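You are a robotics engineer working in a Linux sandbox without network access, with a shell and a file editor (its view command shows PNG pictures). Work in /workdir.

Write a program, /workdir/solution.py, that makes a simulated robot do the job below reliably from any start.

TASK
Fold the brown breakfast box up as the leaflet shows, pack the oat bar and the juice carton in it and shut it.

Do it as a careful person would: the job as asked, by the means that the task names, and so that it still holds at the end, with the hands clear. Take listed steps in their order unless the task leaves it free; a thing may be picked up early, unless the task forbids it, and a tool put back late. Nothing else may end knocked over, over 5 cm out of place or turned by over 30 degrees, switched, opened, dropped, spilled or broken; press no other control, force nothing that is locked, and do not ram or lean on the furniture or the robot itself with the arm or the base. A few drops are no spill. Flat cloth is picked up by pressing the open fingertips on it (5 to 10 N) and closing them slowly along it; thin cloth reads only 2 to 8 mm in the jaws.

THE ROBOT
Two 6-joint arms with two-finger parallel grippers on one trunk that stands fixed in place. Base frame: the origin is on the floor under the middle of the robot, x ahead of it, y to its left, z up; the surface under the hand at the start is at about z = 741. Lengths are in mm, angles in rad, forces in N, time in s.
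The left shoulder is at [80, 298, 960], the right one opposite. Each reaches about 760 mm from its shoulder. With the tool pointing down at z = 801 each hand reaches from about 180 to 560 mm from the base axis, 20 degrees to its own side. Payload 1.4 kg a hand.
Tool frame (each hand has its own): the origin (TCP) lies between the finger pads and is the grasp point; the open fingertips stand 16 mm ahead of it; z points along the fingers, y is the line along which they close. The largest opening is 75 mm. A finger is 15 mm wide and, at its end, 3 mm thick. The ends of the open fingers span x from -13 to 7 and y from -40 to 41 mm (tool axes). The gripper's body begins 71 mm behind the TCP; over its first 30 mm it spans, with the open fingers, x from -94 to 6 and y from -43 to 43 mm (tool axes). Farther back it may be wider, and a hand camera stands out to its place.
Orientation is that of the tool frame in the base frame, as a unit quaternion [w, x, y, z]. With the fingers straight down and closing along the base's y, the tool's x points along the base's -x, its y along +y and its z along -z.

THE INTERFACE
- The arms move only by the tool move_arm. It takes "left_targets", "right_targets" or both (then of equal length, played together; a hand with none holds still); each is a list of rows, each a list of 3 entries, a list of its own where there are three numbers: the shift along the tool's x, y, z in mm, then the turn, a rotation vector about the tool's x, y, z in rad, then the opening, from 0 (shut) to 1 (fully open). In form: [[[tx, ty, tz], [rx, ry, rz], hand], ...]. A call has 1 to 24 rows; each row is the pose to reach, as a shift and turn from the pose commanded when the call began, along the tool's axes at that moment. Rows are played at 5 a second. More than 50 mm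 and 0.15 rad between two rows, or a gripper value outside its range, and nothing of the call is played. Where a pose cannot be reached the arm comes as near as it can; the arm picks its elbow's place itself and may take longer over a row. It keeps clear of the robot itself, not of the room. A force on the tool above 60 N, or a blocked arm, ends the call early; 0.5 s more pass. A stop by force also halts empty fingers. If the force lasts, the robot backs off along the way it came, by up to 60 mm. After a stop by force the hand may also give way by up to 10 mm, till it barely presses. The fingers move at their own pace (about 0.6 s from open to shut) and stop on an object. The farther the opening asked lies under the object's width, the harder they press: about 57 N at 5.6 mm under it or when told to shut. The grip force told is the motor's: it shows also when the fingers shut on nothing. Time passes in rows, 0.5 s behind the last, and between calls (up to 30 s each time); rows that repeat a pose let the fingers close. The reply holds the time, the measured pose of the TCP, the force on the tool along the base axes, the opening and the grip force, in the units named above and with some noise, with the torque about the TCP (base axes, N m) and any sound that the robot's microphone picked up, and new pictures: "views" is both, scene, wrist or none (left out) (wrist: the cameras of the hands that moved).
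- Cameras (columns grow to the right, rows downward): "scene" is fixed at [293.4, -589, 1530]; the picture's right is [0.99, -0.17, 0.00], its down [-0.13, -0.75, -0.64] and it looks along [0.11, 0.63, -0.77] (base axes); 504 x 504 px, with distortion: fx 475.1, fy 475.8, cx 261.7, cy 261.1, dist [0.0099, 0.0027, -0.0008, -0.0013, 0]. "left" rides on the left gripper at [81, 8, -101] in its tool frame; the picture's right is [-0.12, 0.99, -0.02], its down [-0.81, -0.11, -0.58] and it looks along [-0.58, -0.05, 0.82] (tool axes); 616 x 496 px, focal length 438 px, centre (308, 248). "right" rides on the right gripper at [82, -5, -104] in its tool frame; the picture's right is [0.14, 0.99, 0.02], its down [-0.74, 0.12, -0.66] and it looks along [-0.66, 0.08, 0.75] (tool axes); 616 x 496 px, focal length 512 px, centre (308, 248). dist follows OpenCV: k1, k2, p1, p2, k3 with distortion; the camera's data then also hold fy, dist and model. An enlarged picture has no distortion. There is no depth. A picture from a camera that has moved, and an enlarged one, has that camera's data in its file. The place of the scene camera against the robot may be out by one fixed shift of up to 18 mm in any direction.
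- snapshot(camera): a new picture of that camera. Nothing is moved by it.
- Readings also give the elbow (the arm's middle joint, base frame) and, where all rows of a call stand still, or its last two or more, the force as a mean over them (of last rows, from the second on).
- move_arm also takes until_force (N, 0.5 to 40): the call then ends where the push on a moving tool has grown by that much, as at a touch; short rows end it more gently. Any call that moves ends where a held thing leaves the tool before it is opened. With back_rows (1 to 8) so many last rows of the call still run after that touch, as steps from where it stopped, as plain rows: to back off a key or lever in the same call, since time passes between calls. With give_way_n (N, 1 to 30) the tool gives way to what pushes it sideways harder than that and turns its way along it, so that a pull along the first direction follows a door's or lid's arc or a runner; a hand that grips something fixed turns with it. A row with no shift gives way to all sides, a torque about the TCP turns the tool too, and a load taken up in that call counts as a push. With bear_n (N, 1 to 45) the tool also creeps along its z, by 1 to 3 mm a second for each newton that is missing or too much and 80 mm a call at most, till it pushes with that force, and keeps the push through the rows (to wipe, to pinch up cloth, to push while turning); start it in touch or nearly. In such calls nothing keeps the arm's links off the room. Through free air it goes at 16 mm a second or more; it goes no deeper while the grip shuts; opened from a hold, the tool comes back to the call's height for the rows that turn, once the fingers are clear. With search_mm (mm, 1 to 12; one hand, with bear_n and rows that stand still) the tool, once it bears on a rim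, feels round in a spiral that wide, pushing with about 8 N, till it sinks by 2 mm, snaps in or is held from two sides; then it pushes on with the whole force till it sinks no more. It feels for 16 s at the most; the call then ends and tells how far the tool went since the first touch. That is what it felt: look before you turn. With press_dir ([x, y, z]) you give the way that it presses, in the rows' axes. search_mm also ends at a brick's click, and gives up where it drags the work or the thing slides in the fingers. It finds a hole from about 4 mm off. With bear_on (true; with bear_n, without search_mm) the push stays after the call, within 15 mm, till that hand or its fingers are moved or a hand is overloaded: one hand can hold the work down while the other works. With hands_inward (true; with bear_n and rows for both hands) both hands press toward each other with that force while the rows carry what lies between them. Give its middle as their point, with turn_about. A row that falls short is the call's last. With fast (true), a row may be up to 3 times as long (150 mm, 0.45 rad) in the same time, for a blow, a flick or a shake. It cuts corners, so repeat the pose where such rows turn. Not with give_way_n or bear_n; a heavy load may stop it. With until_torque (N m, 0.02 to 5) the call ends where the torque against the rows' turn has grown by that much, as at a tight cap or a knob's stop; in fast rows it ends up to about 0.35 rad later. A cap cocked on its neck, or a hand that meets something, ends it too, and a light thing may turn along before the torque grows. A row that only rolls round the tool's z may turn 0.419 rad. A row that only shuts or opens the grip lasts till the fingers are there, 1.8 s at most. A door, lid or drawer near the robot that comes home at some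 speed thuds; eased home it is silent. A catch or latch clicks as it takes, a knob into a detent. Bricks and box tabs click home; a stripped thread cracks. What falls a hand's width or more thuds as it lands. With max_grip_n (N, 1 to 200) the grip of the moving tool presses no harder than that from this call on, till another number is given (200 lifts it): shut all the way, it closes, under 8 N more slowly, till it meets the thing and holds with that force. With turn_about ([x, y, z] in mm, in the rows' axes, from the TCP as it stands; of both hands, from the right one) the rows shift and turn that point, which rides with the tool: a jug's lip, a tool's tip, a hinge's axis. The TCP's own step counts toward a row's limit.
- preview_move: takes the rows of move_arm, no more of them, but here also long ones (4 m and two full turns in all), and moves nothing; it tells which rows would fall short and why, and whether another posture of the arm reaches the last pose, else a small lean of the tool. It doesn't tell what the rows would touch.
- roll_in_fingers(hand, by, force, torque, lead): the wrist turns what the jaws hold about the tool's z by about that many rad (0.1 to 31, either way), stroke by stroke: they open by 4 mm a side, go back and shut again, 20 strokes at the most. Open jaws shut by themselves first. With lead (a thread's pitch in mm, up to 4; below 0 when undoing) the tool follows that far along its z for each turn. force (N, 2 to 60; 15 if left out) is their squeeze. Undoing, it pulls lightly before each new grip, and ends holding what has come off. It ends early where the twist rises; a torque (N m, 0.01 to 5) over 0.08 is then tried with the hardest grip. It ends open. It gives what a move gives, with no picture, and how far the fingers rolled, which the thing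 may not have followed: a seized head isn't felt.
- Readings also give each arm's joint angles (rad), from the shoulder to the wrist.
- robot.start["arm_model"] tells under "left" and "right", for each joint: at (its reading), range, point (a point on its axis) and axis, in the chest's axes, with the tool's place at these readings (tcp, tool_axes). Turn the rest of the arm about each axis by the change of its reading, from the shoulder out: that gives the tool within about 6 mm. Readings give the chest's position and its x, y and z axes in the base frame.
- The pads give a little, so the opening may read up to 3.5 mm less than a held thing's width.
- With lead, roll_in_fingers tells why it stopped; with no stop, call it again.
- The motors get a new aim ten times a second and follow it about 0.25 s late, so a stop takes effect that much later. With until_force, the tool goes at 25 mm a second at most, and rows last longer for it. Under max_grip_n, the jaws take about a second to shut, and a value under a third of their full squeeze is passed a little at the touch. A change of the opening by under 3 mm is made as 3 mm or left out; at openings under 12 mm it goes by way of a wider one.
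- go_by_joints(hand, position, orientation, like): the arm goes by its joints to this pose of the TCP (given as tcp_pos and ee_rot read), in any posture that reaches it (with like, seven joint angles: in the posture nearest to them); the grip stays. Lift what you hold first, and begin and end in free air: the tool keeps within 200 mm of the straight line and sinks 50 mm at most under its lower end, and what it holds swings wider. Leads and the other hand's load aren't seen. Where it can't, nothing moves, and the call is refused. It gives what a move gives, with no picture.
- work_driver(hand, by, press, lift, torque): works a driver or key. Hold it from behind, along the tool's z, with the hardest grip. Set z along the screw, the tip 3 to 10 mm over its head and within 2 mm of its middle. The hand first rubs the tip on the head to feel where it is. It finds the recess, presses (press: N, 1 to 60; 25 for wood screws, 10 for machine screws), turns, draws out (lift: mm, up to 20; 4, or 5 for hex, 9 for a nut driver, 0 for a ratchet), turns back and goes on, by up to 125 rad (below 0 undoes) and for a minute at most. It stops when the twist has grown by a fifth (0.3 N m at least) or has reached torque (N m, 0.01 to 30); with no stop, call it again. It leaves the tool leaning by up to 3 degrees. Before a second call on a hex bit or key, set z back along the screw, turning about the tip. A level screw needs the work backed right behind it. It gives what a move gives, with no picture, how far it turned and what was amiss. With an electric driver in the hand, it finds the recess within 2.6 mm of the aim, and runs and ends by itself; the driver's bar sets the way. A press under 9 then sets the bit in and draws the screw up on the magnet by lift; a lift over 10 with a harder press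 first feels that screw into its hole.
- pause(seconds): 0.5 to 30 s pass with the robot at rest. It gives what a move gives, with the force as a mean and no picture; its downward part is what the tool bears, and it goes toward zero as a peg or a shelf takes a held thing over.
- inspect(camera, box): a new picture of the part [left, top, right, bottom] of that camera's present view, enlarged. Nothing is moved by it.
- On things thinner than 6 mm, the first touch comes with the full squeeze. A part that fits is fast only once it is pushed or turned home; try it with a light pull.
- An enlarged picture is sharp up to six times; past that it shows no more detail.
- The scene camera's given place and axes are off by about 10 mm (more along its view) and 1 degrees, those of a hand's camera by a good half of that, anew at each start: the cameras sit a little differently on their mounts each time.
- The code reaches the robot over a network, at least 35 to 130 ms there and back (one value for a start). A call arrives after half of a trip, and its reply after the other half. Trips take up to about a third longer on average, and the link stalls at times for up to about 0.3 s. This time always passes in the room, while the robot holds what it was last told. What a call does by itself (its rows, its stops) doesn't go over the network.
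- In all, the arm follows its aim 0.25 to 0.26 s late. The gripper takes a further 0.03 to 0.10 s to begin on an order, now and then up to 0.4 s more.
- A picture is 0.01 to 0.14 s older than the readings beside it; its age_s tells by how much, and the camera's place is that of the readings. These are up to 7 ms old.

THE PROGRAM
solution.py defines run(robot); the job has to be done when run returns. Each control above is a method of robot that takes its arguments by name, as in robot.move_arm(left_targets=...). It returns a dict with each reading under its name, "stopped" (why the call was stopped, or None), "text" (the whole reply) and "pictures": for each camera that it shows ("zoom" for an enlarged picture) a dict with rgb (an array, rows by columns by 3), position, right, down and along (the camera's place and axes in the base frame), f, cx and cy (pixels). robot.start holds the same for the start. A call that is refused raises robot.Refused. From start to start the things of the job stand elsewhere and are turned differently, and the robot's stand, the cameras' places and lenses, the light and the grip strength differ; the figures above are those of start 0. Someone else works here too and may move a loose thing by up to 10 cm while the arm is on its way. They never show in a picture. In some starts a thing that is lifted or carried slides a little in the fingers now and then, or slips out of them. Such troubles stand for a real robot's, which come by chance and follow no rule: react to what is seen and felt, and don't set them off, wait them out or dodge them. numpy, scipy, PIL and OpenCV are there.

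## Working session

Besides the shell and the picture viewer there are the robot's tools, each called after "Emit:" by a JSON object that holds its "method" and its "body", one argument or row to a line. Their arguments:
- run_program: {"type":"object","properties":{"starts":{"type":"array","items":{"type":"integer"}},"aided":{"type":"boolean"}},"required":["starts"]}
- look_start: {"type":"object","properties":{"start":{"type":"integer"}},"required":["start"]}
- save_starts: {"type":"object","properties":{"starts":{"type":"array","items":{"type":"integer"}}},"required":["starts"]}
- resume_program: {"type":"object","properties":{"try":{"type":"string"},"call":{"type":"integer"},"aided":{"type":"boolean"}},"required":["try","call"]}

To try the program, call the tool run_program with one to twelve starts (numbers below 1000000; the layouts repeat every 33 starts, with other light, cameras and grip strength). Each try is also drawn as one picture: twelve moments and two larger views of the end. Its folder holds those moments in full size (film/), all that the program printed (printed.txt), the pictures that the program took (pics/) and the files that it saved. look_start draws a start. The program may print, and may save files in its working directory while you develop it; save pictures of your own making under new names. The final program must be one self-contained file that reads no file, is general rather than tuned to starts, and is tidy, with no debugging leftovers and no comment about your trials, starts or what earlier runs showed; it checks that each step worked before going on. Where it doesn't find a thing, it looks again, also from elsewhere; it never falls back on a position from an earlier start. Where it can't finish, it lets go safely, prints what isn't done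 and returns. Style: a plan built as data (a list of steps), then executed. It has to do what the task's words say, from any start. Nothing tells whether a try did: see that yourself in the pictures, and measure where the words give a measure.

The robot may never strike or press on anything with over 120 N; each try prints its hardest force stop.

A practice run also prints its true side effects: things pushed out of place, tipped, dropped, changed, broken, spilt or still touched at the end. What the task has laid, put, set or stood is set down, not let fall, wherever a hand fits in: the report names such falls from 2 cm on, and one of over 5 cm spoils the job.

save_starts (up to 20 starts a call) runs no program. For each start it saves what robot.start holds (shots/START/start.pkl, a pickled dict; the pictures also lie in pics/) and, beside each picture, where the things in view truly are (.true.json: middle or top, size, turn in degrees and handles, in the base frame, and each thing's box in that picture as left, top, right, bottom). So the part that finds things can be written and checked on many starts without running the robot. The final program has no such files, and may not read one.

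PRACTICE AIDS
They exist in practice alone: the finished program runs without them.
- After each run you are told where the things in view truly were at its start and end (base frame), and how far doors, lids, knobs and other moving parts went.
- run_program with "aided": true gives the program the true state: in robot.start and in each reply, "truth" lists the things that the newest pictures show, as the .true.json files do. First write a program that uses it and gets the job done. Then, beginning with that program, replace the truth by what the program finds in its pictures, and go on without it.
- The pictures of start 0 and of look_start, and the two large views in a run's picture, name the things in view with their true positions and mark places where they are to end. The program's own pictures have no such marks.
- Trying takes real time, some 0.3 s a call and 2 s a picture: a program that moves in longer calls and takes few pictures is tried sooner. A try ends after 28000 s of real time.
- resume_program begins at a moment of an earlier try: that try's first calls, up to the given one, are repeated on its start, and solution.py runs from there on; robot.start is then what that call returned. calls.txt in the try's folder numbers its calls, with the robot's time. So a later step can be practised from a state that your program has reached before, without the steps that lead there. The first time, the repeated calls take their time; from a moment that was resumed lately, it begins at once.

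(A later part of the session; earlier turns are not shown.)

View /workdir/w/m.png

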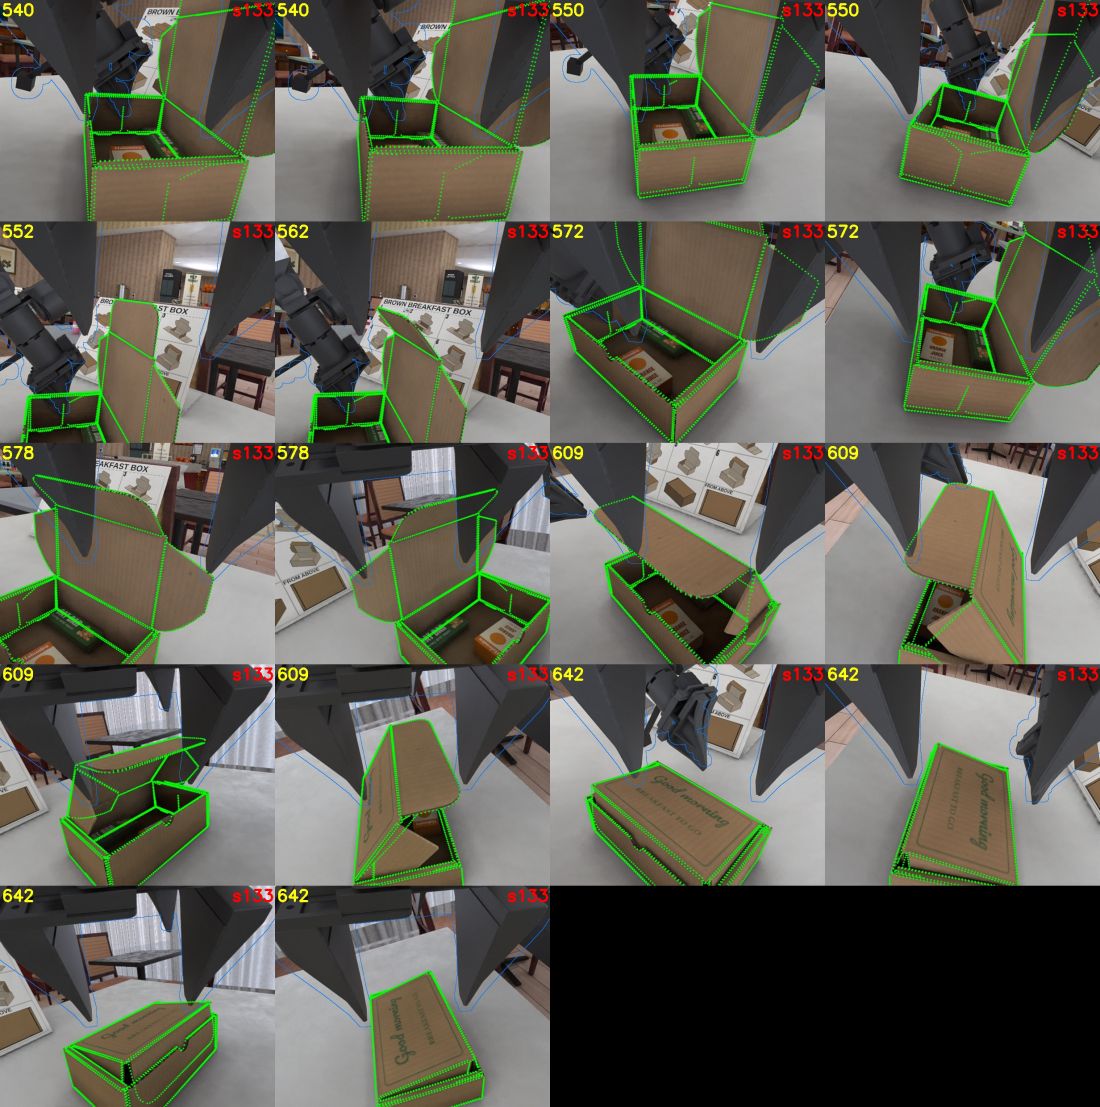

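```bash
cd /workdir && wc -l src/*.py && cat src/z_plan.py && cat src/k_lid.py
```

```text
   120 src/a_geom.py
    94 src/b_box.py
   380 src/c_arm.py
   365 src/d_see.py
   109 src/e_items.py
   179 src/f_job.py
   299 src/g_prepare.py
   171 src/h_walls.py
   173 src/i_sides.py
    83 src/j_pack.py
   180 src/k_lid.py
    63 src/z_plan.py
  2216 total


# ---------------------------------------------------------------------------------- the plan

# `creases` names those that may stand at any angle when the step has gone wrong.
Step = namedtuple("Step", "title action arguments creases", defaults=((), ()))

PLAN = [
    Step("find the things and calibrate", learn_the_place),
    Step("put the oat bar aside", put_aside, ["oat bar"]),
    Step("put the juice carton aside", put_aside, ["juice carton"]),
    Step("square the blank", square_blank),
    Step("lay the oat bar ready", put_aside, ["oat bar"]),
    Step("lay the juice carton ready", put_aside, ["juice carton"]),
    Step("raise the back wall", raise_back_wall, [], ["back wall", "right back ear"]),
    Step("hold the back wall upright", hold_back_wall, [], ["back wall"]),
    Step("raise the front wall", raise_front_wall, [], ["front wall", "right front ear"]),
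    Step("crease the front wall", crease_front_wall, [], ["front wall"]),
    Step("fold the right back ear in", fold_ear, [1, 1], ["right back ear"]),
    Step("fold the right front ear in", fold_ear, [1, -1], ["right front ear"]),
    Step("roll the right side wall over its ears", close_side_wall, [1], side_parts(1)),
    Step("take the box by its right wall", hold_side_wall, [1, 425, 0, -90]),
    Step("fold the left back ear in", fold_ear, [-1, 1], ["left back ear"]),
    Step("fold the left front ear in", fold_ear, [-1, -1], ["left front ear"]),
    Step("roll the left side wall over its ears", close_side_wall, [-1], side_parts(-1)),
    Step("pack the oat bar", pack, ["oat bar", 22, 14]),
    Step("push the oat bar to the back", push_back, ["oat bar"]),
    Step("pack the juice carton", pack, ["juice carton", -17, -4]),
    Step("fold the tuck flap", fold_flap, [], ["flap"]),
    Step("set the box down", set_box_down),
    Step("fold the wings into the box", fold_wings, [], ["lid", "right wing", "left wing"]),
    Step("tuck the flap in", tuck_flap, [], ["lid", "flap"]),
    Step("press the lid shut", press_lid, [], ["lid"]),
]
TRIES = 3


def carry_out(job, step):
    for attempt in range(1, TRIES + 1):
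        job.wary = attempt < TRIES
        try:
            if attempt > 1:
                job.recover(step.creases)
            return step.action(job, *step.arguments)
        except Trouble as trouble:
            print(f"Could not {step.title} (attempt {attempt}): {trouble}.")
    raise Trouble(f"could not {step.title}")


def run(robot):
    job = Job(robot)
    for number, step in enumerate(PLAN):
        try:
            carry_out(job, step)
        except Trouble:
            print("Not done: " + "; ".join(rest.title for rest in PLAN[number:]) + ".")
            job.free_hands()
            break
    else:
        print("The box is folded, packed and shut.")
    for side in NAMES:
        with suppress(Trouble):
            job.rest(side)


# ----------------------------------------------------------------------------------- the lid

WINGS = {side: f"{name} wing" for side, name in NAMES.items()}
LOW_WRIST = 35   # a hand on a wing comes in under the flap with its wrist this low,
HIGH_WRIST = 47  # and lowers the lid with it this high, which keeps its camera off the table


def fold_flap(job):
    """Pinches the tuck flap on the upright lid and bends it forward."""
    def grip(flap, out=0):
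        upright = shift(30, 66.5, 240) @ aim(0, 0, 50) @ shift(z=-out)
        return swung("flap", angles["back wall"], angles["lid"], flap) @ inv(swung("flap", 90)) @ upright

    angles = job.box.angles
    hold_side_wall(job, -1, 450, 110, -115)
    job.look(1, (60, 66, 170), {"lid": 3, "flap": 4}, ways=[(0, 0, 45)])
    job.reach(1, grip(angles["flap"], 70), 50)
    job.go(1, grip(angles["flap"]))
    job.pinch(1)
    job.go(1, *map(grip, np.linspace(angles["flap"], 92, 7)), speed=80)
    job.rig.call("pause", seconds=3)
    job.go(1, *map(grip, (75, 60, 45)), speed=80)
    job.let_go(1)
    angles["flap"] = 42
    job.look(1, (60, 50, 170), {"lid": 3, "flap": 10}, ways=[(0, 0, 45)])
    if angles["flap"] < 25:
        raise Trouble("the flap is not folded")


def fold_wings(job):
    """Both hands fold the wings and lower the lid till they are between the side walls; one then presses it on."""
    def grip(side, lid, wing, out=0, wrist=HIGH_WRIST):
        fold = swung(WINGS[side], angles["back wall"], lid, wing)
        return fold @ mirrored(side, edge_grip(146, 214, wrist, wrist - 90)) @ shift(z=-out)

    def both(lid, wing, push=(0, 0), wrist=HIGH_WRIST):
        """Takes the lid and both wings from where they are to these angles."""
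        stages = {side: np.linspace((angles["lid"], angles[name], push[0]), (lid, wing, push[1]), 5)
                  for side, name in WINGS.items()}
        job.together({side: [At(grip(side, *stage[:2], 0, wrist), force=-stage[2] * Z) for stage in stages[side]]
                      for side in NAMES}, speed=70)
        angles.update({"lid": lid, **dict.fromkeys(WINGS.values(), wing)})

    def leaving(side):
        return [At(), At(opening=14), At(), At(), grip(side, 38, 88, 35), shift(45 * side, 0, 20) @ grip(side, 33, 75, 35)]

    def on_flap(lid, push=0, off=0):
        point = apply(swung("flap", angles["back wall"], lid, angles["flap"]), (35, 281, -2 - off))
        return At(shift(*point) @ aim(-60, -30, 35), 0, -push * Z)

    angles, (distance, angle) = job.box.angles, apart(job.box.pose, job.stand_at(430, 5, -90))
    if angles["lid"] < 15 and (distance > 45 or angle > 8):
        set_box_down(job)
    views = [view for side in NAMES for view in job.views_of(side, (70 * side, 66, 110), [(0, 0, 30)])]
    job.refit(views, dict.fromkeys(("lid", "flap", *WINGS.values()), 3))
    for side, name in WINGS.items():
        job.approach(side, grip(side, angles["lid"], angles[name], 70, LOW_WRIST), 40)
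    job.together({side: [grip(side, angles["lid"], angles[name], 0, LOW_WRIST)] for side, name in WINGS.items()})
    job.pinch(*NAMES)
    both(angles["lid"], 50, wrist=LOW_WRIST)
    job.box.pose = job.stand_at(452, 10, -89)
    both(angles["lid"], 93, wrist=LOW_WRIST)
    job.together({side: [At(opening=9)] for side in NAMES}, dwell=2)
    job.together({side: [grip(side, angles["lid"], 93)] for side in NAMES}, dwell=2)
    job.pinch(*NAMES)
    both(34, 93, (2, 4.5))
    both(40, 91, (4.5, 5))
    job.check_pinch(*NAMES)
    angles.update({"lid": 38, **dict.fromkeys(WINGS.values(), 88)})
    job.together({1: leaving(1), -1: [At(force=-6 * Z)]}, speed=80)
    job.reach(1, on_flap(38, off=35).pose, 0)
    job.go(1, on_flap(38), speed=50)
    job.together({-1: leaving(-1), 1: [on_flap(42, 4)]}, speed=80)
    job.go(1, *[on_flap(lid, 3) for lid in (47, 51, 55)], speed=40)
    job.rig.call("pause", seconds=8)
    job.go(1, on_flap(52, 1), on_flap(45), on_flap(40, off=30), speed=40)
    angles["lid"] = 42
    look_at_lid(job, dict.fromkeys(WINGS.values(), 10))
    if angles["lid"] < 27 or min(angles[name] for name in WINGS.values()) < 45:
        raise Trouble("the wings are not between the side walls")
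    angles.update(dict.fromkeys(WINGS.values(), 88))


def look_at_lid(job, creases=()):
    views = [view for side in NAMES for view in job.views_of(side, (20 * side, -10, 70))]
    return job.refit(views, {"lid": 10, "flap": 15, **dict(creases)})


def flap_is_in(job):
    _, y, z = apply(folded(job.box.angles)["flap"], (0, 328, 0))
    return job.box.angles["lid"] > 80 or y > -76 and z < 66


def lift_lid(job):
    """Raises a lid whose flap has come down before the front wall, with a fingertip under its corner."""
    def under(lid, out=0):
        point = apply(swung("lid", angles["back wall"], lid), (80, 263, 22))
        return shift(*point) @ rz(-87 - heading(job.box.pose)) @ aim(190, 0, 70) @ shift(z=-out)

    angles = job.box.angles
    job.approach(1, under(angles["lid"], 60), 0)
    job.go(1, under(angles["lid"], 22), speed=50)
    job.rig.settle(job.arms[1])
    job.go(1, *map(under, np.linspace(angles["lid"], 34, 6)), under(36, 60), speed=40)
    angles["lid"] = 42
    look_at_lid(job)
    if angles["lid"] > 56:
        raise Trouble("the lid does not come up again")


def tuck_flap(job):
    """One finger bends the flap under the half-shut lid; the other then takes the lid down with it.

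    The left hand backs the box meanwhile.
    """
    def on_flap(lid, flap, push=0):
        point = apply(swung("flap", angles["back wall"], lid, flap), (10, 301, 0))
        opening = np.interp(flap, (90, 120), (FULL, 56))
        return one_finger(point, rx(8) @ aim(0, 0, 27), -Y, opening, push * unit((10, 66.5, 70) - point))

    def on_lid(lid, tilt, opening, push, down):
        point = apply(swung("lid", angles["back wall"], lid), (10, 220, 0))
        return one_finger(point, rx(tilt) @ aim(0, 0, 27), Y, opening, push * Y - down * Z)

    def behind(y, out=0):
        return shift(10, y, 50) @ aim(190, 185, 61) @ shift(z=-out)

    def press(at):
        job.together({1: [at], -1: [At(force=-at.force * Y)]}, speed=50, dwell=1)
        for arm in job.arms.values():
            arm.insist()

    angles = job.box.angles
    if flap_is_in(job):
        return
    if angles["lid"] > 53:
        lift_lid(job)
    lid, flap = angles["lid"], angles["flap"]
    job.approach(-1, behind(96, 60), 0)
    job.go(-1, behind(96), behind(82), speed=50)
    job.approach(1, shift(0, -10, 35) @ on_flap(lid, flap).pose, FULL)
    for angle, bend in zip(np.linspace(lid, 46, 7), np.linspace(flap, 118, 7)):
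        press(on_flap(angle, bend, min((bend - flap) / 10, 5)))
    for stage in ((49, 8, 45, 4, 4), (56, 15, 44, 2, 5.5), (63, 22, 44, 1, 6), (70, 27, 44, 1, 6.5), (71, 27, 44, 1, 6.5)):
        press(on_lid(*stage))
    for stage in ((72, 21, 52, 0, 6.5), (75, 10, 66, 0, 6.5), (83, 5, FULL, 0, 8), (90, 5, FULL, 0, 10)):
        press(on_lid(*stage))
    for arm in job.arms.values():
        arm.relax()
    job.together({1: [At(), shift(z=60) @ on_lid(90, 5, FULL, 0, 0).pose], -1: [behind(96), behind(96, 60)]}, speed=80)
    angles.update({"lid": 86, "flap": 93})
    look_at_lid(job)
    if not flap_is_in(job):
        raise Trouble("the flap is not in the box")


def press_lid(job):
    def on_lid(lid, push=0, off=0):
        point = apply(swung("lid", angles["back wall"], lid), (0, 250, -2.5 - off))
        return At(shift(*point) @ rx(15) @ aim(-90), 60, -push * Z)

    angles = job.box.angles
    tuck_flap(job)
    job.rest(-1)
    job.approach(1, on_lid(angles["lid"], off=30).pose, 60)
    job.go(1, *map(on_lid, np.linspace(angles["lid"], 91, 4), (0, 2, 3, 4)), on_lid(91, 12), speed=35)
    job.rig.call("pause", seconds=10)
    ajar = job.miss(1)[2] > 10
    job.go(1, on_lid(91), on_lid(91, off=60))
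    angles.update({"lid": 90, "flap": 90})
    look_at_lid(job)
    if ajar or angles["lid"] <= 80:
        raise Trouble("the lid does not stay shut")


def set_box_down(job):
    hold_side_wall(job, -1, 410, 0, -90)
    job.let_go(-1, 30, 90)
```

```bash
cd /workdir && cat src/j_pack.py && cat src/f_job.py
```

```text
# ----------------------------------------------------------------------------------- packing

def look_inside(job, side, item):
    """Finds the box anew. Gives the place in it where a thing shows, if it does."""
    def own_points(view):
        """The points of the thing's colour that are not part of another thing's print."""
        own = item.seen_in(job.box, view)[:, :2]
        others = np.vstack([other.seen_in(job.box, view)[:, :2] for other in job.items.values() if other is not item])
        return own[(norm(own[:, None] - others, axis=-1) > 12).all(1)]

    steep, views = job.views_of(side, (-40 * side, 0, 20), [(0, 0, 0, 240)]), job.views_of(side, (0, 0, 20))
    job.refit(views)
    points = max(map(own_points, steep + views), key=len)
    return shift(*(points.min(0) + points.max(0)) / 2, THICK) if len(points) > 24 else None


def carry(job, side, item, low, high):
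    """Takes a gripped thing along two legs of a way in the box frame. Where the arm is stopped, it brings it back."""
    arm, way = job.arms[side], low + high
    try:
        for leg in (low, high):
            job.go(side, *[At(pose, force=item.weight * Z) for pose in leg], speed=70, laden=True)
            if not holds(job, side, item):
                raise Trouble(f"the {item.name} has slipped")
    except Trouble:
        if holds(job, side, item):
            arm.halt()
            nearest = np.argmin([apart(arm.goal, job.box.pose @ pose)[0] for pose in way])
            job.go(side, *way[nearest::-1], speed=50)
        raise
    finally:
        item.pose = job.stand_at(*arm.goal[:2, 3], heading(arm.goal))


def pack(job, name, y, roll):
    """Lays a thing lengthwise in the box, at its own hand's end, while the other hand holds the box.

    The thing goes in rolled toward the front by `roll`, which keeps the hand off the open lid.
    """
    def at(x, y, z, roll=0):
        return shift(side * x, y, z + item.size[1] / 2 * abs(sin(roll))) @ rx(roll) @ rz(90 - 90 * side - flip) @ grip

    item = job.items[name]
    side = side_of(job, item)
    arm = job.arms[side]
    hold_side_wall(job, -side, 450, 90 * side, -90 - 25 * side)
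    if apart(item.pose, job.box.pose)[0] < 220 and (place := look_inside(job, side, item)) is not None:
        item.pose = job.box.pose @ place
        return
    put_aside(job, name)
    flip = 180 * (cos(heading(item.pose) - job.bearing(side, item.pose[:3, 3])) < 0)
    grip, x = grip_pose(item, flip, 20), min(86 - item.size[0] / 2, 36)
    if not take(job, item, grip):
        raise Trouble(f"the {name} was not taken")

    start = inv(job.box.pose) @ arm.goal
    carry(job, side, item, [start, shift(z=18) @ start, at(270, 50, 20), at(250, -15, 30)],
          [at(190, -15, 90, roll), *[at(x, 0, 90, roll)] * 2, at(x, 0, 70, roll), at(x, y, 20, roll)])
    job.rig.settle(arm)
    job.go(side, at(x, y, THICK, roll), speed=30)
    job.go(side, At(opening=arm.width + 9), dwell=3)
    job.go(side, shift(z=20) @ arm.goal @ shift(z=-70), frame=BASE, speed=60, max_grip_n=200)
    if look_inside(job, side, item) is None:
        raise Trouble(f"the {name} does not show in the box")


def push_back(job, name):
    """Pushes a packed thing to the back wall, to make room before it."""
    def at(y, z):
        return shift(x, y, z) @ rx(np.interp(y, (-20, 25), (0, 12))) @ mirrored(side, aim(0, 0, 20))

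    item, side = job.items[name], job.free_sides()[0]
    x, before = np.clip((inv(job.box.pose) @ item.pose)[:2, 3] - (0, 42), (-45, -52), (45, -20))
    job.reach(side, at(before, 90), 0)
    job.go(side, at(before, 10), speed=80)
    job.rig.settle(job.arms[side])
    job.go(side, At(at(60 - item.size[1], 10), force=.7 * Y), speed=50, dwell=3)
    job.go(side, at(-5, 12), at(-20, 90), speed=80)
    place = look_inside(job, side, item)
    if place is None or place[1, 3] < 25:
        raise Trouble(f"the {name} is not at the back wall")


# ----------------------------------------------------------------------------------- the job

ON_TABLE = (8, 8, 1, .3, .3, 2)  # how far a box that stands on the table may be off


class Job:
    """The robot, what it knows of the things, and the moves and looks that the steps are made of."""

    def __init__(self, robot):
        self.rig = Rig(robot)
        self.arms = self.rig.arms
        self.cameras = {side: Camera(arm, robot.start["pictures"][arm.name]) for side, arm in self.arms.items()}
        self.items = breakfast()
        self.box = None
        self.holder = None  # the side whose hand holds the box
        self.anchor = None  # the pose in which that hand has the box standing on the table
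        self.wary = True  # whether a step is begun anew on a mere doubt
        self.level = 755.  # the table is no higher than this, till it has been seen
        self.near, self.far = 300., 640.  # between these the table is known to be there, and free of the leaflet's stand

    def blocks(self):
        table = Block(shift(500, 0, self.level - 50), np.array([400, 900, 50]))
        stand = Block(shift(self.far + 20, 0, self.level) @ ry(20) @ shift(50, 0, 200), np.array([50, 450, 200]))
        things = [item.block() for item in self.items.values() if item.pose is not None]
        return [table, stand] + things + (self.box.blocks() if self.box else [])

    def stand_at(self, x, y, angle):
        return shift(x, y, self.level) @ rz(angle)

    def bearing(self, side, point):
        """The direction from a point to an arm's shoulder."""
        x, y = self.arms[side].shoulder[:2] - point[:2]
        return np.degrees(np.arctan2(y, x))

    def fly(self, side, pose, opening=None):
        self.rig.travel(self.arms[side], pose, self.blocks(), opening)

    def reach(self, side, pose, opening=None):
        """Goes through free air to a pose in the box frame."""
        self.fly(side, self.box.pose @ pose, opening)

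    def approach(self, side, pose, opening):
        """The same for a box that no hand holds. Makes sure that it has not been moved meanwhile."""
        self.reach(side, pose, opening)
        if self.wary and Cover([self.view(side)], self.level).shows_moved(self.box):
            raise Trouble("the box is no longer where it was")

    def rest(self, side):
        self.fly(side, shift(290, -390 * side, 950) @ aim(180), FULL)

    def go(self, side, *path, **options):
        """Goes straight through waypoints in the box frame."""
        self.together({side: path}, **options)

    def together(self, paths, frame=None, **options):
        frame = self.box.pose if frame is None else frame
        self.rig.move({self.arms[side]: path for side, path in paths.items()}, frame, **options)

    def miss(self, side):
        """Where a hand is, from its goal, along the box's axes."""
        arm = self.arms[side]
        return (arm.tip() - arm.goal)[:3, 3] @ self.box.pose[:3, :3]

    def pinch(self, *sides):
        """Shuts the fingers on card."""
        self.together({side: [At(opening=0)] for side in sides}, dwell=3, max_grip_n=200)
        self.check_pinch(*sides)

    def check_pinch(self, *sides):
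        for side in sides:
            if self.arms[side].width < 1.3:
                raise Trouble(f"the {NAMES[side]} hand does not hold the card")

    def let_go(self, side, opening=25, back=70):
        """Unloads a hand, opens it and draws it back along its fingers."""
        self.go(side, At(), At(opening=opening), dwell=2)
        if self.holder == side:
            self.holder = None
        self.go(side, self.arms[side].goal @ shift(z=-back), frame=BASE, speed=80, max_grip_n=200)

    def held(self):
        """The holding hand's pose in the box frame."""
        return inv(self.box.pose) @ self.anchor

    def keeping(self, push):
        """The waypoint in which the holding hand presses the box down, as if on the middle of its floor."""
        return At(self.held(), None, -push * Z, -.09 * push * self.holder * Y)

    def reseat(self):
        """Loosens the holding hand for a moment, so that a box that has slid in it stands flat again."""
        side, arm = self.holder, self.arms[self.holder]
        self.go(side, At(self.held(), force=-2 * Z), At(), At(), At(opening=arm.width + 13), speed=40, dwell=2)
        self.rig.settle(arm)
        self.pinch(side)
        self.go(side, At(force=-2 * Z))

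    def view(self, side):
        name = NAMES[side]
        picture = self.rig.call("snapshot", camera=name)["pictures"][name]
        return View(self.cameras[side], picture, self.arms[-side])

    def face(self, side, point, swing=0, lean_toward=0, lean=0, distance=300):
        """Aims a camera at a point, from as near to the given way as the arm can.

        The swing and the lean's direction count from the bearing of the shoulder.
        """
        arm, bearing = self.arms[side], self.bearing(side, point)
        router = Router(arm, self.arms[-side], self.blocks(), FULL)
        for ease, more in ((1, 0), (.85, 0), (.85, 10), (.6, 10), (.6, -15), (.4, 20), (0, 25), (0, 40)):
            orientation = aim(bearing + side * swing * ease, bearing + side * lean_toward * ease, lean + more)
            pose = self.cameras[side].tip_to_see(point, orientation, distance)
            q = arm.solve(pose)
            if q is not None and q[1] > -.4 and .45 < q[2] < 2.8 and router.gaps(q[None]).min() > 25:
                self.fly(side, pose, FULL)
                return True
        return False

    def look(self, side, point, creases=None, loose=ON_TABLE, **ways):
        """Finds the box anew, aiming a camera at a point of it. `creases` tells how far each may be off."""
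        return self.refit(self.views_of(side, point, **ways), creases, loose)

    def refit(self, views, creases=None, loose=ON_TABLE):
        """Fits the box as it is believed to be, and tries other angles for the creases that are in doubt."""
        def merit(fit):
            surprise = sum(abs(fit.box.angles[name] - self.box.angles[name]) / spread for name, spread in creases.items())
            sunk = max(0, self.level - 5 - min(block.pose[2, 3] for block in fit.box.blocks()))
            return cover.score(fit.box) + .15 * fit.agrees.sum() - .3 * (~fit.agrees).sum() - surprise - 20 * sunk

        creases, cover = creases or {}, Cover(views, self.level)
        fit = Fit(self.box, views, loose, creases)
        if fit.support() < .6:
            fit = max(fit, Fit(cover.search(self.box), views, loose, creases), key=merit)
        for name, spread in creases.items():
            if spread > 5 and (fit.support(name) < .8 or fit.doubt(name) > 3):
                starts = [Box(fit.box.pose, {**fit.box.angles, name: self.box.angles[name] + step * spread})
                          for step in (-4.5, -3, -1.5, 1.5, 3, 4.5)]
                fit = max(fit, *(Fit(start, views, loose, creases) for start in starts), key=merit)
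        return self.adopt(fit)

    def adopt(self, fit):
        if fit.support() < .5:
            raise Trouble("the box does not look as expected")
        self.box.pose = fit.box.pose
        self.box.angles.update(fit.box.angles)
        return fit

    def free_sides(self):
        return [side for side in NAMES if side != self.holder]

    def free_hands(self, keep=None):
        """Takes the hands, but for the one to keep, off whatever they touch."""
        for side, arm in self.arms.items():
            arm.halt()
            if side == keep and 1.3 < arm.width < 11:
                self.go(side, At(opening=0, force=-Z))
            elif self.box and arm.goal[2, 3] < self.level + 280:
                for back in (60, 25, 0):
                    with suppress(Trouble):
                        self.let_go(side, min(arm.width + 14, FULL), back)
                        break

    def recover(self, creases):
        """Gets ready to try a step again: frees the hands and sees how the box and some creases stand."""
        self.free_hands(self.holder)
        for side in self.free_sides():
            self.rest(side)
        if self.holder:
            self.reseat()
        if self.box:
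            middles = [block.pose[:3, 3] for name, block in zip(PANELS, Box(BASE, self.box.angles).blocks()) if name in creases]
            views = [view for side in self.free_sides()
                     for view in self.views_of(side, np.mean([(40 * side, 0, 40), *middles], 0))]
            self.refit(views, dict.fromkeys(creases, 15), (15, 15, 1, .5, .5, 5))

    def views_of(self, side, point, ways=((0, 0, 15), (55, 20, 15))):
        """Views of a point of the box from several ways."""
        return [self.view(side) for way in ways if self.face(side, apply(self.box.pose, point), *way)] or [self.view(side)]
```

```bash
cd /workdir && cat src/h_walls.py && cat src/i_sides.py
```

```text
# ------------------------------------------------------------------- the front and back walls

def one_finger(point, orientation, toward, opening, force=(0, 0, 0)):
    """The waypoint that puts one fingertip at a point: of the two, the one that lies toward a direction."""
    jaw = np.sign(orientation[:3, 1] @ toward)
    return At(shift(*point) @ orientation @ shift(y=-jaw * opening / 2), opening, force)


def edge_grip(x, y, wrist, camera):
    """A pinch on the flat blank, with the wrist and the camera toward two bearings at right angles."""
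    return shift(x, y, THICK / 2) @ aim(camera, wrist, 90)


def tilted(side, angle):
    """Lifts one side of the box by turning it about the floor's other side."""
    return about((-108 * side, 0, 0), ry(-angle * side))


def flick_ear(job, push):
    """Lifts the right back ear off the table, by pushing a fingertip on its edge and drawing it up."""
    def at(point, force=(0, 0, 0)):
        return one_finger(point, aim(-90, 0, 10), X, 50, force)

    edge = np.array([167, 96, 0.])
    job.reach(1, at(edge + (5, 0, 30)).pose, 50)
    job.go(1, at(edge + (5, 0, 6)), at(edge + 4 * X, -1.5 * Z), *[at(edge, (-push, 0, up)) for up in (-2.5, -1, 0, 1)],
           speed=30)
    folds = [swung("right back ear", 0, angle) for angle in (12, 24, 36, 48, 60)]
    job.go(1, *[at(apply(fold, edge), fold[:3, :3] @ (-push, 0, 1)) for fold in folds],
           at(edge + (-15, 0, 55)), at(edge + (10, 0, 70)), speed=60)
    job.box.angles["right back ear"] = 20


def take_back_ear(job):
    """Pinches the right back ear while the left hand holds the blank down. Gives the grip on the flat wall."""
    ear, angles = "right back ear", job.box.angles
    pin = shift(-40, 15, THICK) @ aim(200, 200, 20)
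    job.approach(-1, shift(z=25) @ pin, FULL)
    job.go(-1, pin, At(force=-4 * Z), speed=60)
    for push in (5.5, 7, 8.5, 6.5, 8):
        if angles[ear] < 14 and angles["back wall"] < 15:
            job.go(-1, At(force=-4 * push * Z))
            flick_ear(job, push)
            job.look(1, (110, 60, 0), {ear: 15}, ways=[(-50, 0, 25)])
    if angles[ear] < 14 and angles["back wall"] < 15:
        raise Trouble("the ear does not come off the table")

    orientation, wall = aim(-90, 0, 45) @ ry(16), swung("back wall", angles["back wall"])
    points = [((185, 103, 35), 36), ((180, 103, 7), 36), ((148, 103, 7), 36)]
    points += [(apply(swung(ear, 0, angle), (105 + out, 103, 0)), opening)
               for out, angle, opening in ((42, 25, 36), (38, 45, 30), (16, 45, 20), (16, 45, 12))]
    path = [one_finger(point, orientation, X, opening) for point, opening in points]
    grip = shift(*apply(swung(ear, 0, 45), (121, 103, THICK / 2))) @ orientation
    job.reach(1, wall @ path[0].pose, 36)
    job.go(1, *path, At(grip, 0), frame=job.box.pose @ wall, speed=80, dwell=3)
    job.go(-1, At(), shift(z=40) @ pin)
    angles[ear] = 45
    job.check_pinch(1)
    return grip


def back_wall_grip(angle):
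    """The left hand's pinch on the back wall, between its ear and the lid's wing."""
    return swung("back wall", angle) @ edge_grip(-93, 123, 148, 58)


def raise_back_wall(job):
    """The right hand draws the back wall up by its ear and brings it to where the left can take it over."""
    if job.holder:
        return
    angles, lead = job.box.angles, job.stand_at(360, -25, -82)
    job.look(1, (60, 40, 0), {"back wall": 3, "right back ear": 3})
    if angles["back wall"] < 10 and not lies_square(job, 3):
        square_blank(job)
        job.rest(1)
    grip = take_back_ear(job)
    job.reach(-1, shift(-260, -30, 110) @ aim(-110))
    job.go(1, *[swung("back wall", angle) @ grip for angle in np.linspace(angles["back wall"], 73, 7)])
    for _ in range(3):
        angles["back wall"], job.box.pose = 71, lead
        job.go(1, swung("back wall", 73) @ grip, speed=60)
        job.look(-1, (-70, 60, 30), {"back wall": 6, "lid": 2}, loose=(12, 12, 2, 2, 1, 4))
        approach, hold = (back_wall_grip(angles["back wall"]) @ shift(z=-out) for out in (80, 0))
        if all(job.arms[-1].solve(job.box.pose @ pose, SLACK / 2) is not None for pose in (approach, hold)):
            break
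        lead = job.stand_at(375, -10, -88) @ inv(job.stand_at(*job.box.pose[:2, 3], heading(job.box.pose))) @ lead
    job.reach(-1, approach, 40)
    job.go(-1, hold)
    job.pinch(-1)
    job.holder, job.anchor = -1, job.arms[-1].goal
    job.let_go(1)


def raise_front_wall(job):
    """The left hand tips the box, so that the right can pinch the front ear and draw the wall up by it."""
    def grip(wall, ear, out=0):
        return swung("right front ear", wall, ear) @ edge_grip(127, -102.5, -42, -132) @ shift(z=-out)

    held, tilt, start = job.held(), tilted(1, 8), job.box.angles["front wall"]
    if start > 35:
        return
    scoop = grip(start, 40)
    job.reach(1, tilt @ shift(60, 0, 30) @ scoop, 50)
    job.together({-1: [tilt @ held], 1: [At(), tilt @ shift(50, 0, -14) @ scoop]})
    job.go(1, tilt @ shift(8, 0, -14) @ scoop, At(tilt @ shift(z=-6) @ scoop, 24), At(tilt @ scoop, 0), speed=50, dwell=3)
    job.check_pinch(1)
    job.together({-1: [At(held, force=-2 * Z)], 1: [grip(start, 52)]}, speed=60)
    job.check_pinch(1, -1)
    job.go(1, *[At(grip(wall, np.interp(wall, (0, 40, 80, 105), (52, 35, -10, -5))), force=-2 * Z)
                for wall in np.linspace(start, 105, 8)])
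    job.go(1, grip(80, 0), grip(60, 5), speed=80)
    job.let_go(1)
    job.box.angles.update({"front wall": 52, "right front ear": 0})
    job.look(1, (60, -30, 30), {"front wall": 10, "right front ear": 12})
    if job.box.angles["front wall"] < 35:
        raise Trouble("the front wall did not come up")


def crease_front_wall(job):
    """Presses the front wall far over, so that it stands upright when it has sprung back."""
    def pose(y, z, lean):
        return shift(-35, y, z) @ ry(12) @ aim(0, -90, lean)

    def on_wall(angle):
        return pose(*apply(swung("front wall", angle), (0, -122.5, -1.5))[1:], np.interp(angle, (40, 140), (25, 12)))

    def push(angle):
        return np.interp(angle, (50, 90, 138, 142, 150), (0, 3.5, 6, 10, 20)) * apply(rx(-min(angle, 150)), Z)

    def press(angles, speed):
        job.together({1: [At(on_wall(angle), force=push(angle)) for angle in angles],
                      -1: [At(force=(0, min(0, .5 - push(angle) @ (0, 1, .4 * (angle > 90))), -1)) for angle in angles]},
                     speed=speed)

    job.reach(1, pose(-135, 100, 15), 0)
    job.go(1, pose(-130, 25, 22))
    press((55, 65, 78, 90, 100, 110, 120, 130, 138), 60)
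    press((142, 150, 160), 40)
    job.rig.call("pause", seconds=15)
    press((130, 115), 50)
    job.together({1: [on_wall(angle) for angle in (100, 85, 70, 60)] + [pose(-110, 120, 15)], -1: [At(force=-Z)]}, speed=50)
    job.box.angles.update({"front wall": 89, "right front ear": -14, "left front ear": -18})
    job.look(1, (60, -30, 30), {"front wall": 7, "right front ear": 10, "left front ear": 5, "back wall": 2})
    if job.box.angles["front wall"] < 72:
        raise Trouble("the front wall does not stay upright")


def lean_back_wall(job, angle):
    """Sets the back wall to an angle, if the left hand holds it."""
    if job.holder == -1:
        job.anchor = job.box.pose @ swung("back wall", angle - job.box.angles["back wall"]) @ job.held()
        job.go(-1, job.keeping(3), speed=20, dwell=2)
        job.box.angles["back wall"] = angle


def hold_back_wall(job):
    """Stands the back wall upright and sets the box where the right hand reaches all round it."""
    upright = back_wall_grip(94)
    job.together({-1: [back_wall_grip(angle) for angle in np.linspace(job.box.angles["back wall"], 94, 4)],
                  1: [shift(260, 0, 120) @ aim(-60, -20, 35)]})
    job.box.pose = job.stand_at(475, -15, -86)
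    job.anchor = job.box.pose @ upright
    job.box.angles.update({"back wall": 94, "right back ear": 22})
    job.go(-1, upright, speed=50)
    job.arms[-1].insist(1)
    job.go(-1, upright, At(force=-Z))
    job.look(1, (60, 0, 30), {"back wall": 3, "right back ear": 8})
    if job.box.angles["back wall"] < 85:
        raise Trouble("the back wall is not upright")


# ------------------------------------------------------------------- the ears and side walls

ENDS = {1: "back", -1: "front"}
# For the right hand, with the ear at 0, 45, 100 and 145 degrees: camera's side, way of the lean, lean.
EAR_AIMS = {1: [(-115, -14, 54), (-115, -8, 49), (-135, -35, 47), (-148, -67, 42)],
            -1: [(-150, -75, 22), (-135, -37, 42), (-130, -20, 42), (-130, -10, 42)]}


def side_parts(side):
    return [f"{NAMES[side]} {part}" for part in ("outer wall", "wall top", "inner wall", "front ear", "back ear")]


def side_wall_angles(job, side):
    """How far a side wall stands up, and how far its inner part is rolled over."""
    outer, top, inner = (job.box.angles[name] for name in side_parts(side)[:3])
    return outer, top + inner


def fold_ear(job, side, end):
    """Sweeps an ear far into the box with the shut fingers, so that it springs back to about square."""
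    def at(angle, out=41, up=20):
        point = apply(swung(ear, angles[wall], angle), (side * (105 + out), end * (66.5 + up), -2.5))
        way = [np.interp(angle, (0, 45, 100, 145), column) for column in zip(*EAR_AIMS[end])]
        return shift(*point) @ mirrored(side, aim(*way))

    wall, ear, angles = f"{ENDS[end]} wall", f"{NAMES[side]} {ENDS[end]} ear", job.box.angles
    arm, start = job.arms[side], angles[ear]
    if start > 79:
        return
    lean_back_wall(job, 86)  # keeps its ear off the floor and the lid's wing clear of the side wall
    if end > 0:
        approach, pressing = [at(start, 100, 70), at(start - 20, 95, 30), at(start - 35, 45)], At(force=1.5 * Y)
    else:
        approach, pressing = [at(start - 35, 55, 100), at(start - 35, 55)], At()
    job.reach(side, approach[0], 0)
    job.go(side, *approach)
    job.go(side, *map(at, np.linspace(start - 10, 147, 9)), pressing, speed=14, dwell=2)  # a fast wrist trails
    for _ in range(3):
        if end * job.miss(side)[1] < -8:
            arm.insist(.5)
            job.go(side, pressing, dwell=2)
    job.rig.call("pause", seconds=10)
    arm.relax()
    job.go(side, *map(at, np.linspace(130, 55, 5)), shift(45 * side, 0, 65) @ at(55), speed=80)
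    angles[ear] = 81
    job.look(side, (80 * side, 0, 30), {ear: 12, "front wall": 7, "back wall": 2})
    if angles[ear] < 55:
        raise Trouble("the ear does not stay folded")


def side_wall_finger(side, x, y, z, lean, back, opening, force=(0, 0, 0)):
    """A waypoint for the finger that faces the middle of the box, given as for the right hand."""
    at = one_finger((x, y, z), ry(lean) @ rx(back) @ aim(-90), -X, opening)
    return At(mirrored(side, at.pose), opening, np.multiply(force, (side, 1, 1)))


def rolling(side, inner, down=0, clear=0):
    """A waypoint with one fingertip on the inner wall, and the other by the middle of the upright outer wall."""
    top = min(.85 * inner, 88)
    x, y, z = apply(swung("right inner wall", 90, top, inner - top), (min(210 + inner / 4, 231), 15, -1.5))
    across = 109.5 + np.interp(inner, (70, 90, 120), (11, 8, 0)) - x
    up = max(z - 42 + max(inner - 105, 0) / 4, 0)
    lean = np.degrees(np.arctan2(up, across))
    return side_wall_finger(side, x + clear, y, z, lean, 38, min(np.hypot(across, up), FULL), (-min(down / 2, 1.2), 0, -down))


def raise_side_wall(job, side):
    """Scoops a side wall off the table and stands it up. Leaves the open fingers astride its top."""
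    def under(x, z, lean):
        return side_wall_finger(side, x, 0, z, lean, 25, 0)

    def raising(outer, inner, opening=0):
        fold = swung("right inner wall", outer, inner / 2, inner / 2)
        point = apply(fold, (170 + .8 * opening if limp else 224, 15, -1.5))
        return side_wall_finger(side, *point, 56, 38, opening, outer / 55 * fold[:3, 2])

    start, bend = side_wall_angles(job, side)
    limp = bend > 10  # a bent top passes no push on
    holding_down = At(tilted(side, -1) @ job.held(), force=-6 * Z)
    if start > 38:
        job.reach(side, rolling(side, 50, clear=125).pose, FULL)
        job.together({-side: [holding_down], side: [rolling(side, 50, clear=20)]}, speed=50)
    else:
        job.rig.clicks = 0  # the wall's two tabs may click home at any moment from here on
        job.reach(side, under(275, 60, 45).pose, 0)
        job.together({-side: [tilted(side, 7) @ job.held()], side: [At(), under(268, 10, 52)]})
        job.go(side, under(232, 10, 52), speed=60)
        job.together({-side: [holding_down], side: [under(225, 30, 55)]}, speed=60)
        job.go(side, *map(raising, (20, 40, 60, 78, 90), (35, 30, 20, 12, 15)), speed=80)
        if side * job.miss(side)[0] > 16:
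            job.go(side, raising(60, 0).pose, raising(25, 0).pose, speed=80)
            raise Trouble("the side wall does not come up")
        job.go(side, *[raising(90, 15 + .3 * opening, opening) for opening in (0, 9, 18, 27, 36, 44, 52, 60, 68)], speed=60)


def roll_side_wall(job, side):
    """Rolls the inner part of a side wall over the ears and draws it in between the fingers."""
    arm, parts = job.arms[side], side_parts(side)
    for clear in (0, 7, 14):  # the outer fingertip may catch on the wall's top
        job.go(side, *[rolling(side, inner, inner / 30, clear) for inner in (50, 50, 70, 90)],
               rolling(side, 105, 3.5), speed=45, dwell=1)
        if job.miss(side)[2] < -10:
            raise Trouble("the side wall has slipped off the finger")
        if arm.off_goal() < 14:
            break
    job.box.angles.update(zip(parts, (45, 30, 0)))
    job.go(side, *[rolling(side, *stage) for stage in ((120, 3.5), (135, 3), (147, 2.4))], speed=40, dwell=1)
    if arm.off_goal() > 20:
        raise Trouble("the inner wall does not roll in")
    for squeezed in (97, 99, 100, 100):  # the tabs scrape over the floor for the last centimetre
        job.go(side, *[side_wall_finger(side, x, 15, z, 0, 38, 110 - x, (0, 0, -2))
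                       for x, z in ((78, 26), (82, 18), (82, 17), (88, 17), (92, 17), (squeezed, 17))], speed=25, dwell=3)
        if arm.width < 14.5:
            break
    else:
        raise Trouble("the inner wall does not come home")
    job.box.angles.update({**dict.fromkeys(parts, 90), "front wall": 88.5})
    lean_back_wall(job, 88)


def astride(side, z, opening, down=0):
    """A waypoint with the fingers on both sides of a side wall and the palm, which bears the push, on its top."""
    return At(mirrored(side, shift(104.5, 24, z) @ rx(46) @ aim(-90)), opening, -down * Z, .065 * down * X)


def seat_tabs(job, side):
    """Squeezes the wall so that its tabs stand over their slots, then eases the grip and presses them in with the palm."""
    at = partial(astride, side)
    job.pinch(side)
    job.go(side, At(opening=15), at(32, 15), at(21, 15), speed=25)
    for push in (18, 20, 22, 25, 28, 30):
        job.go(side, at(21, None, 3), at(21, 0, 3), dwell=4)
        job.go(side, at(21, 0, push), dwell=12, max_grip_n=3)
        job.go(side, at(21, 14, push), dwell=6, max_grip_n=200)
        if job.rig.clicks >= 2:
            break
    job.go(side, at(21, None), at(21, 24), At(), at(110, 24), speed=80)
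    job.look(side, (60 * side, 0, 30))
    if job.rig.clicks < 2:
        raise Trouble("the tabs did not click")


def close_side_wall(job, side):
    outer, bend = side_wall_angles(job, side)
    if outer < 20:
        for end in ENDS:  # the wall catches under an ear that stands out
            fold_ear(job, side, end)
    if outer < 80 or bend < 160:
        raise_side_wall(job, side)
        roll_side_wall(job, side)
    else:
        job.reach(side, astride(side, 110, 50).pose, 50)
        job.go(side, astride(side, 32, 50), speed=60)
    seat_tabs(job, side)


def hold_side_wall(job, side, x, y, angle):
    """Takes the box over by a finished side wall and sets it at a place."""
    grip = shift(105 * side, -5, 35) @ rx(39) @ aim(-90)
    if job.holder != side:
        job.reach(side, grip @ shift(z=-70), 30)
        job.go(side, grip)
        job.pinch(side)
        if job.holder:
            job.let_go(-side, 30, 90)
        job.holder, job.anchor = side, job.arms[side].goal
    job.rest(-side)
    job.box.pose = job.stand_at(x, y, angle)
    job.anchor = job.box.pose @ grip
    job.reseat()
    job.look(-side, (-70 * side, 0, 30), {"back wall": 2})
```

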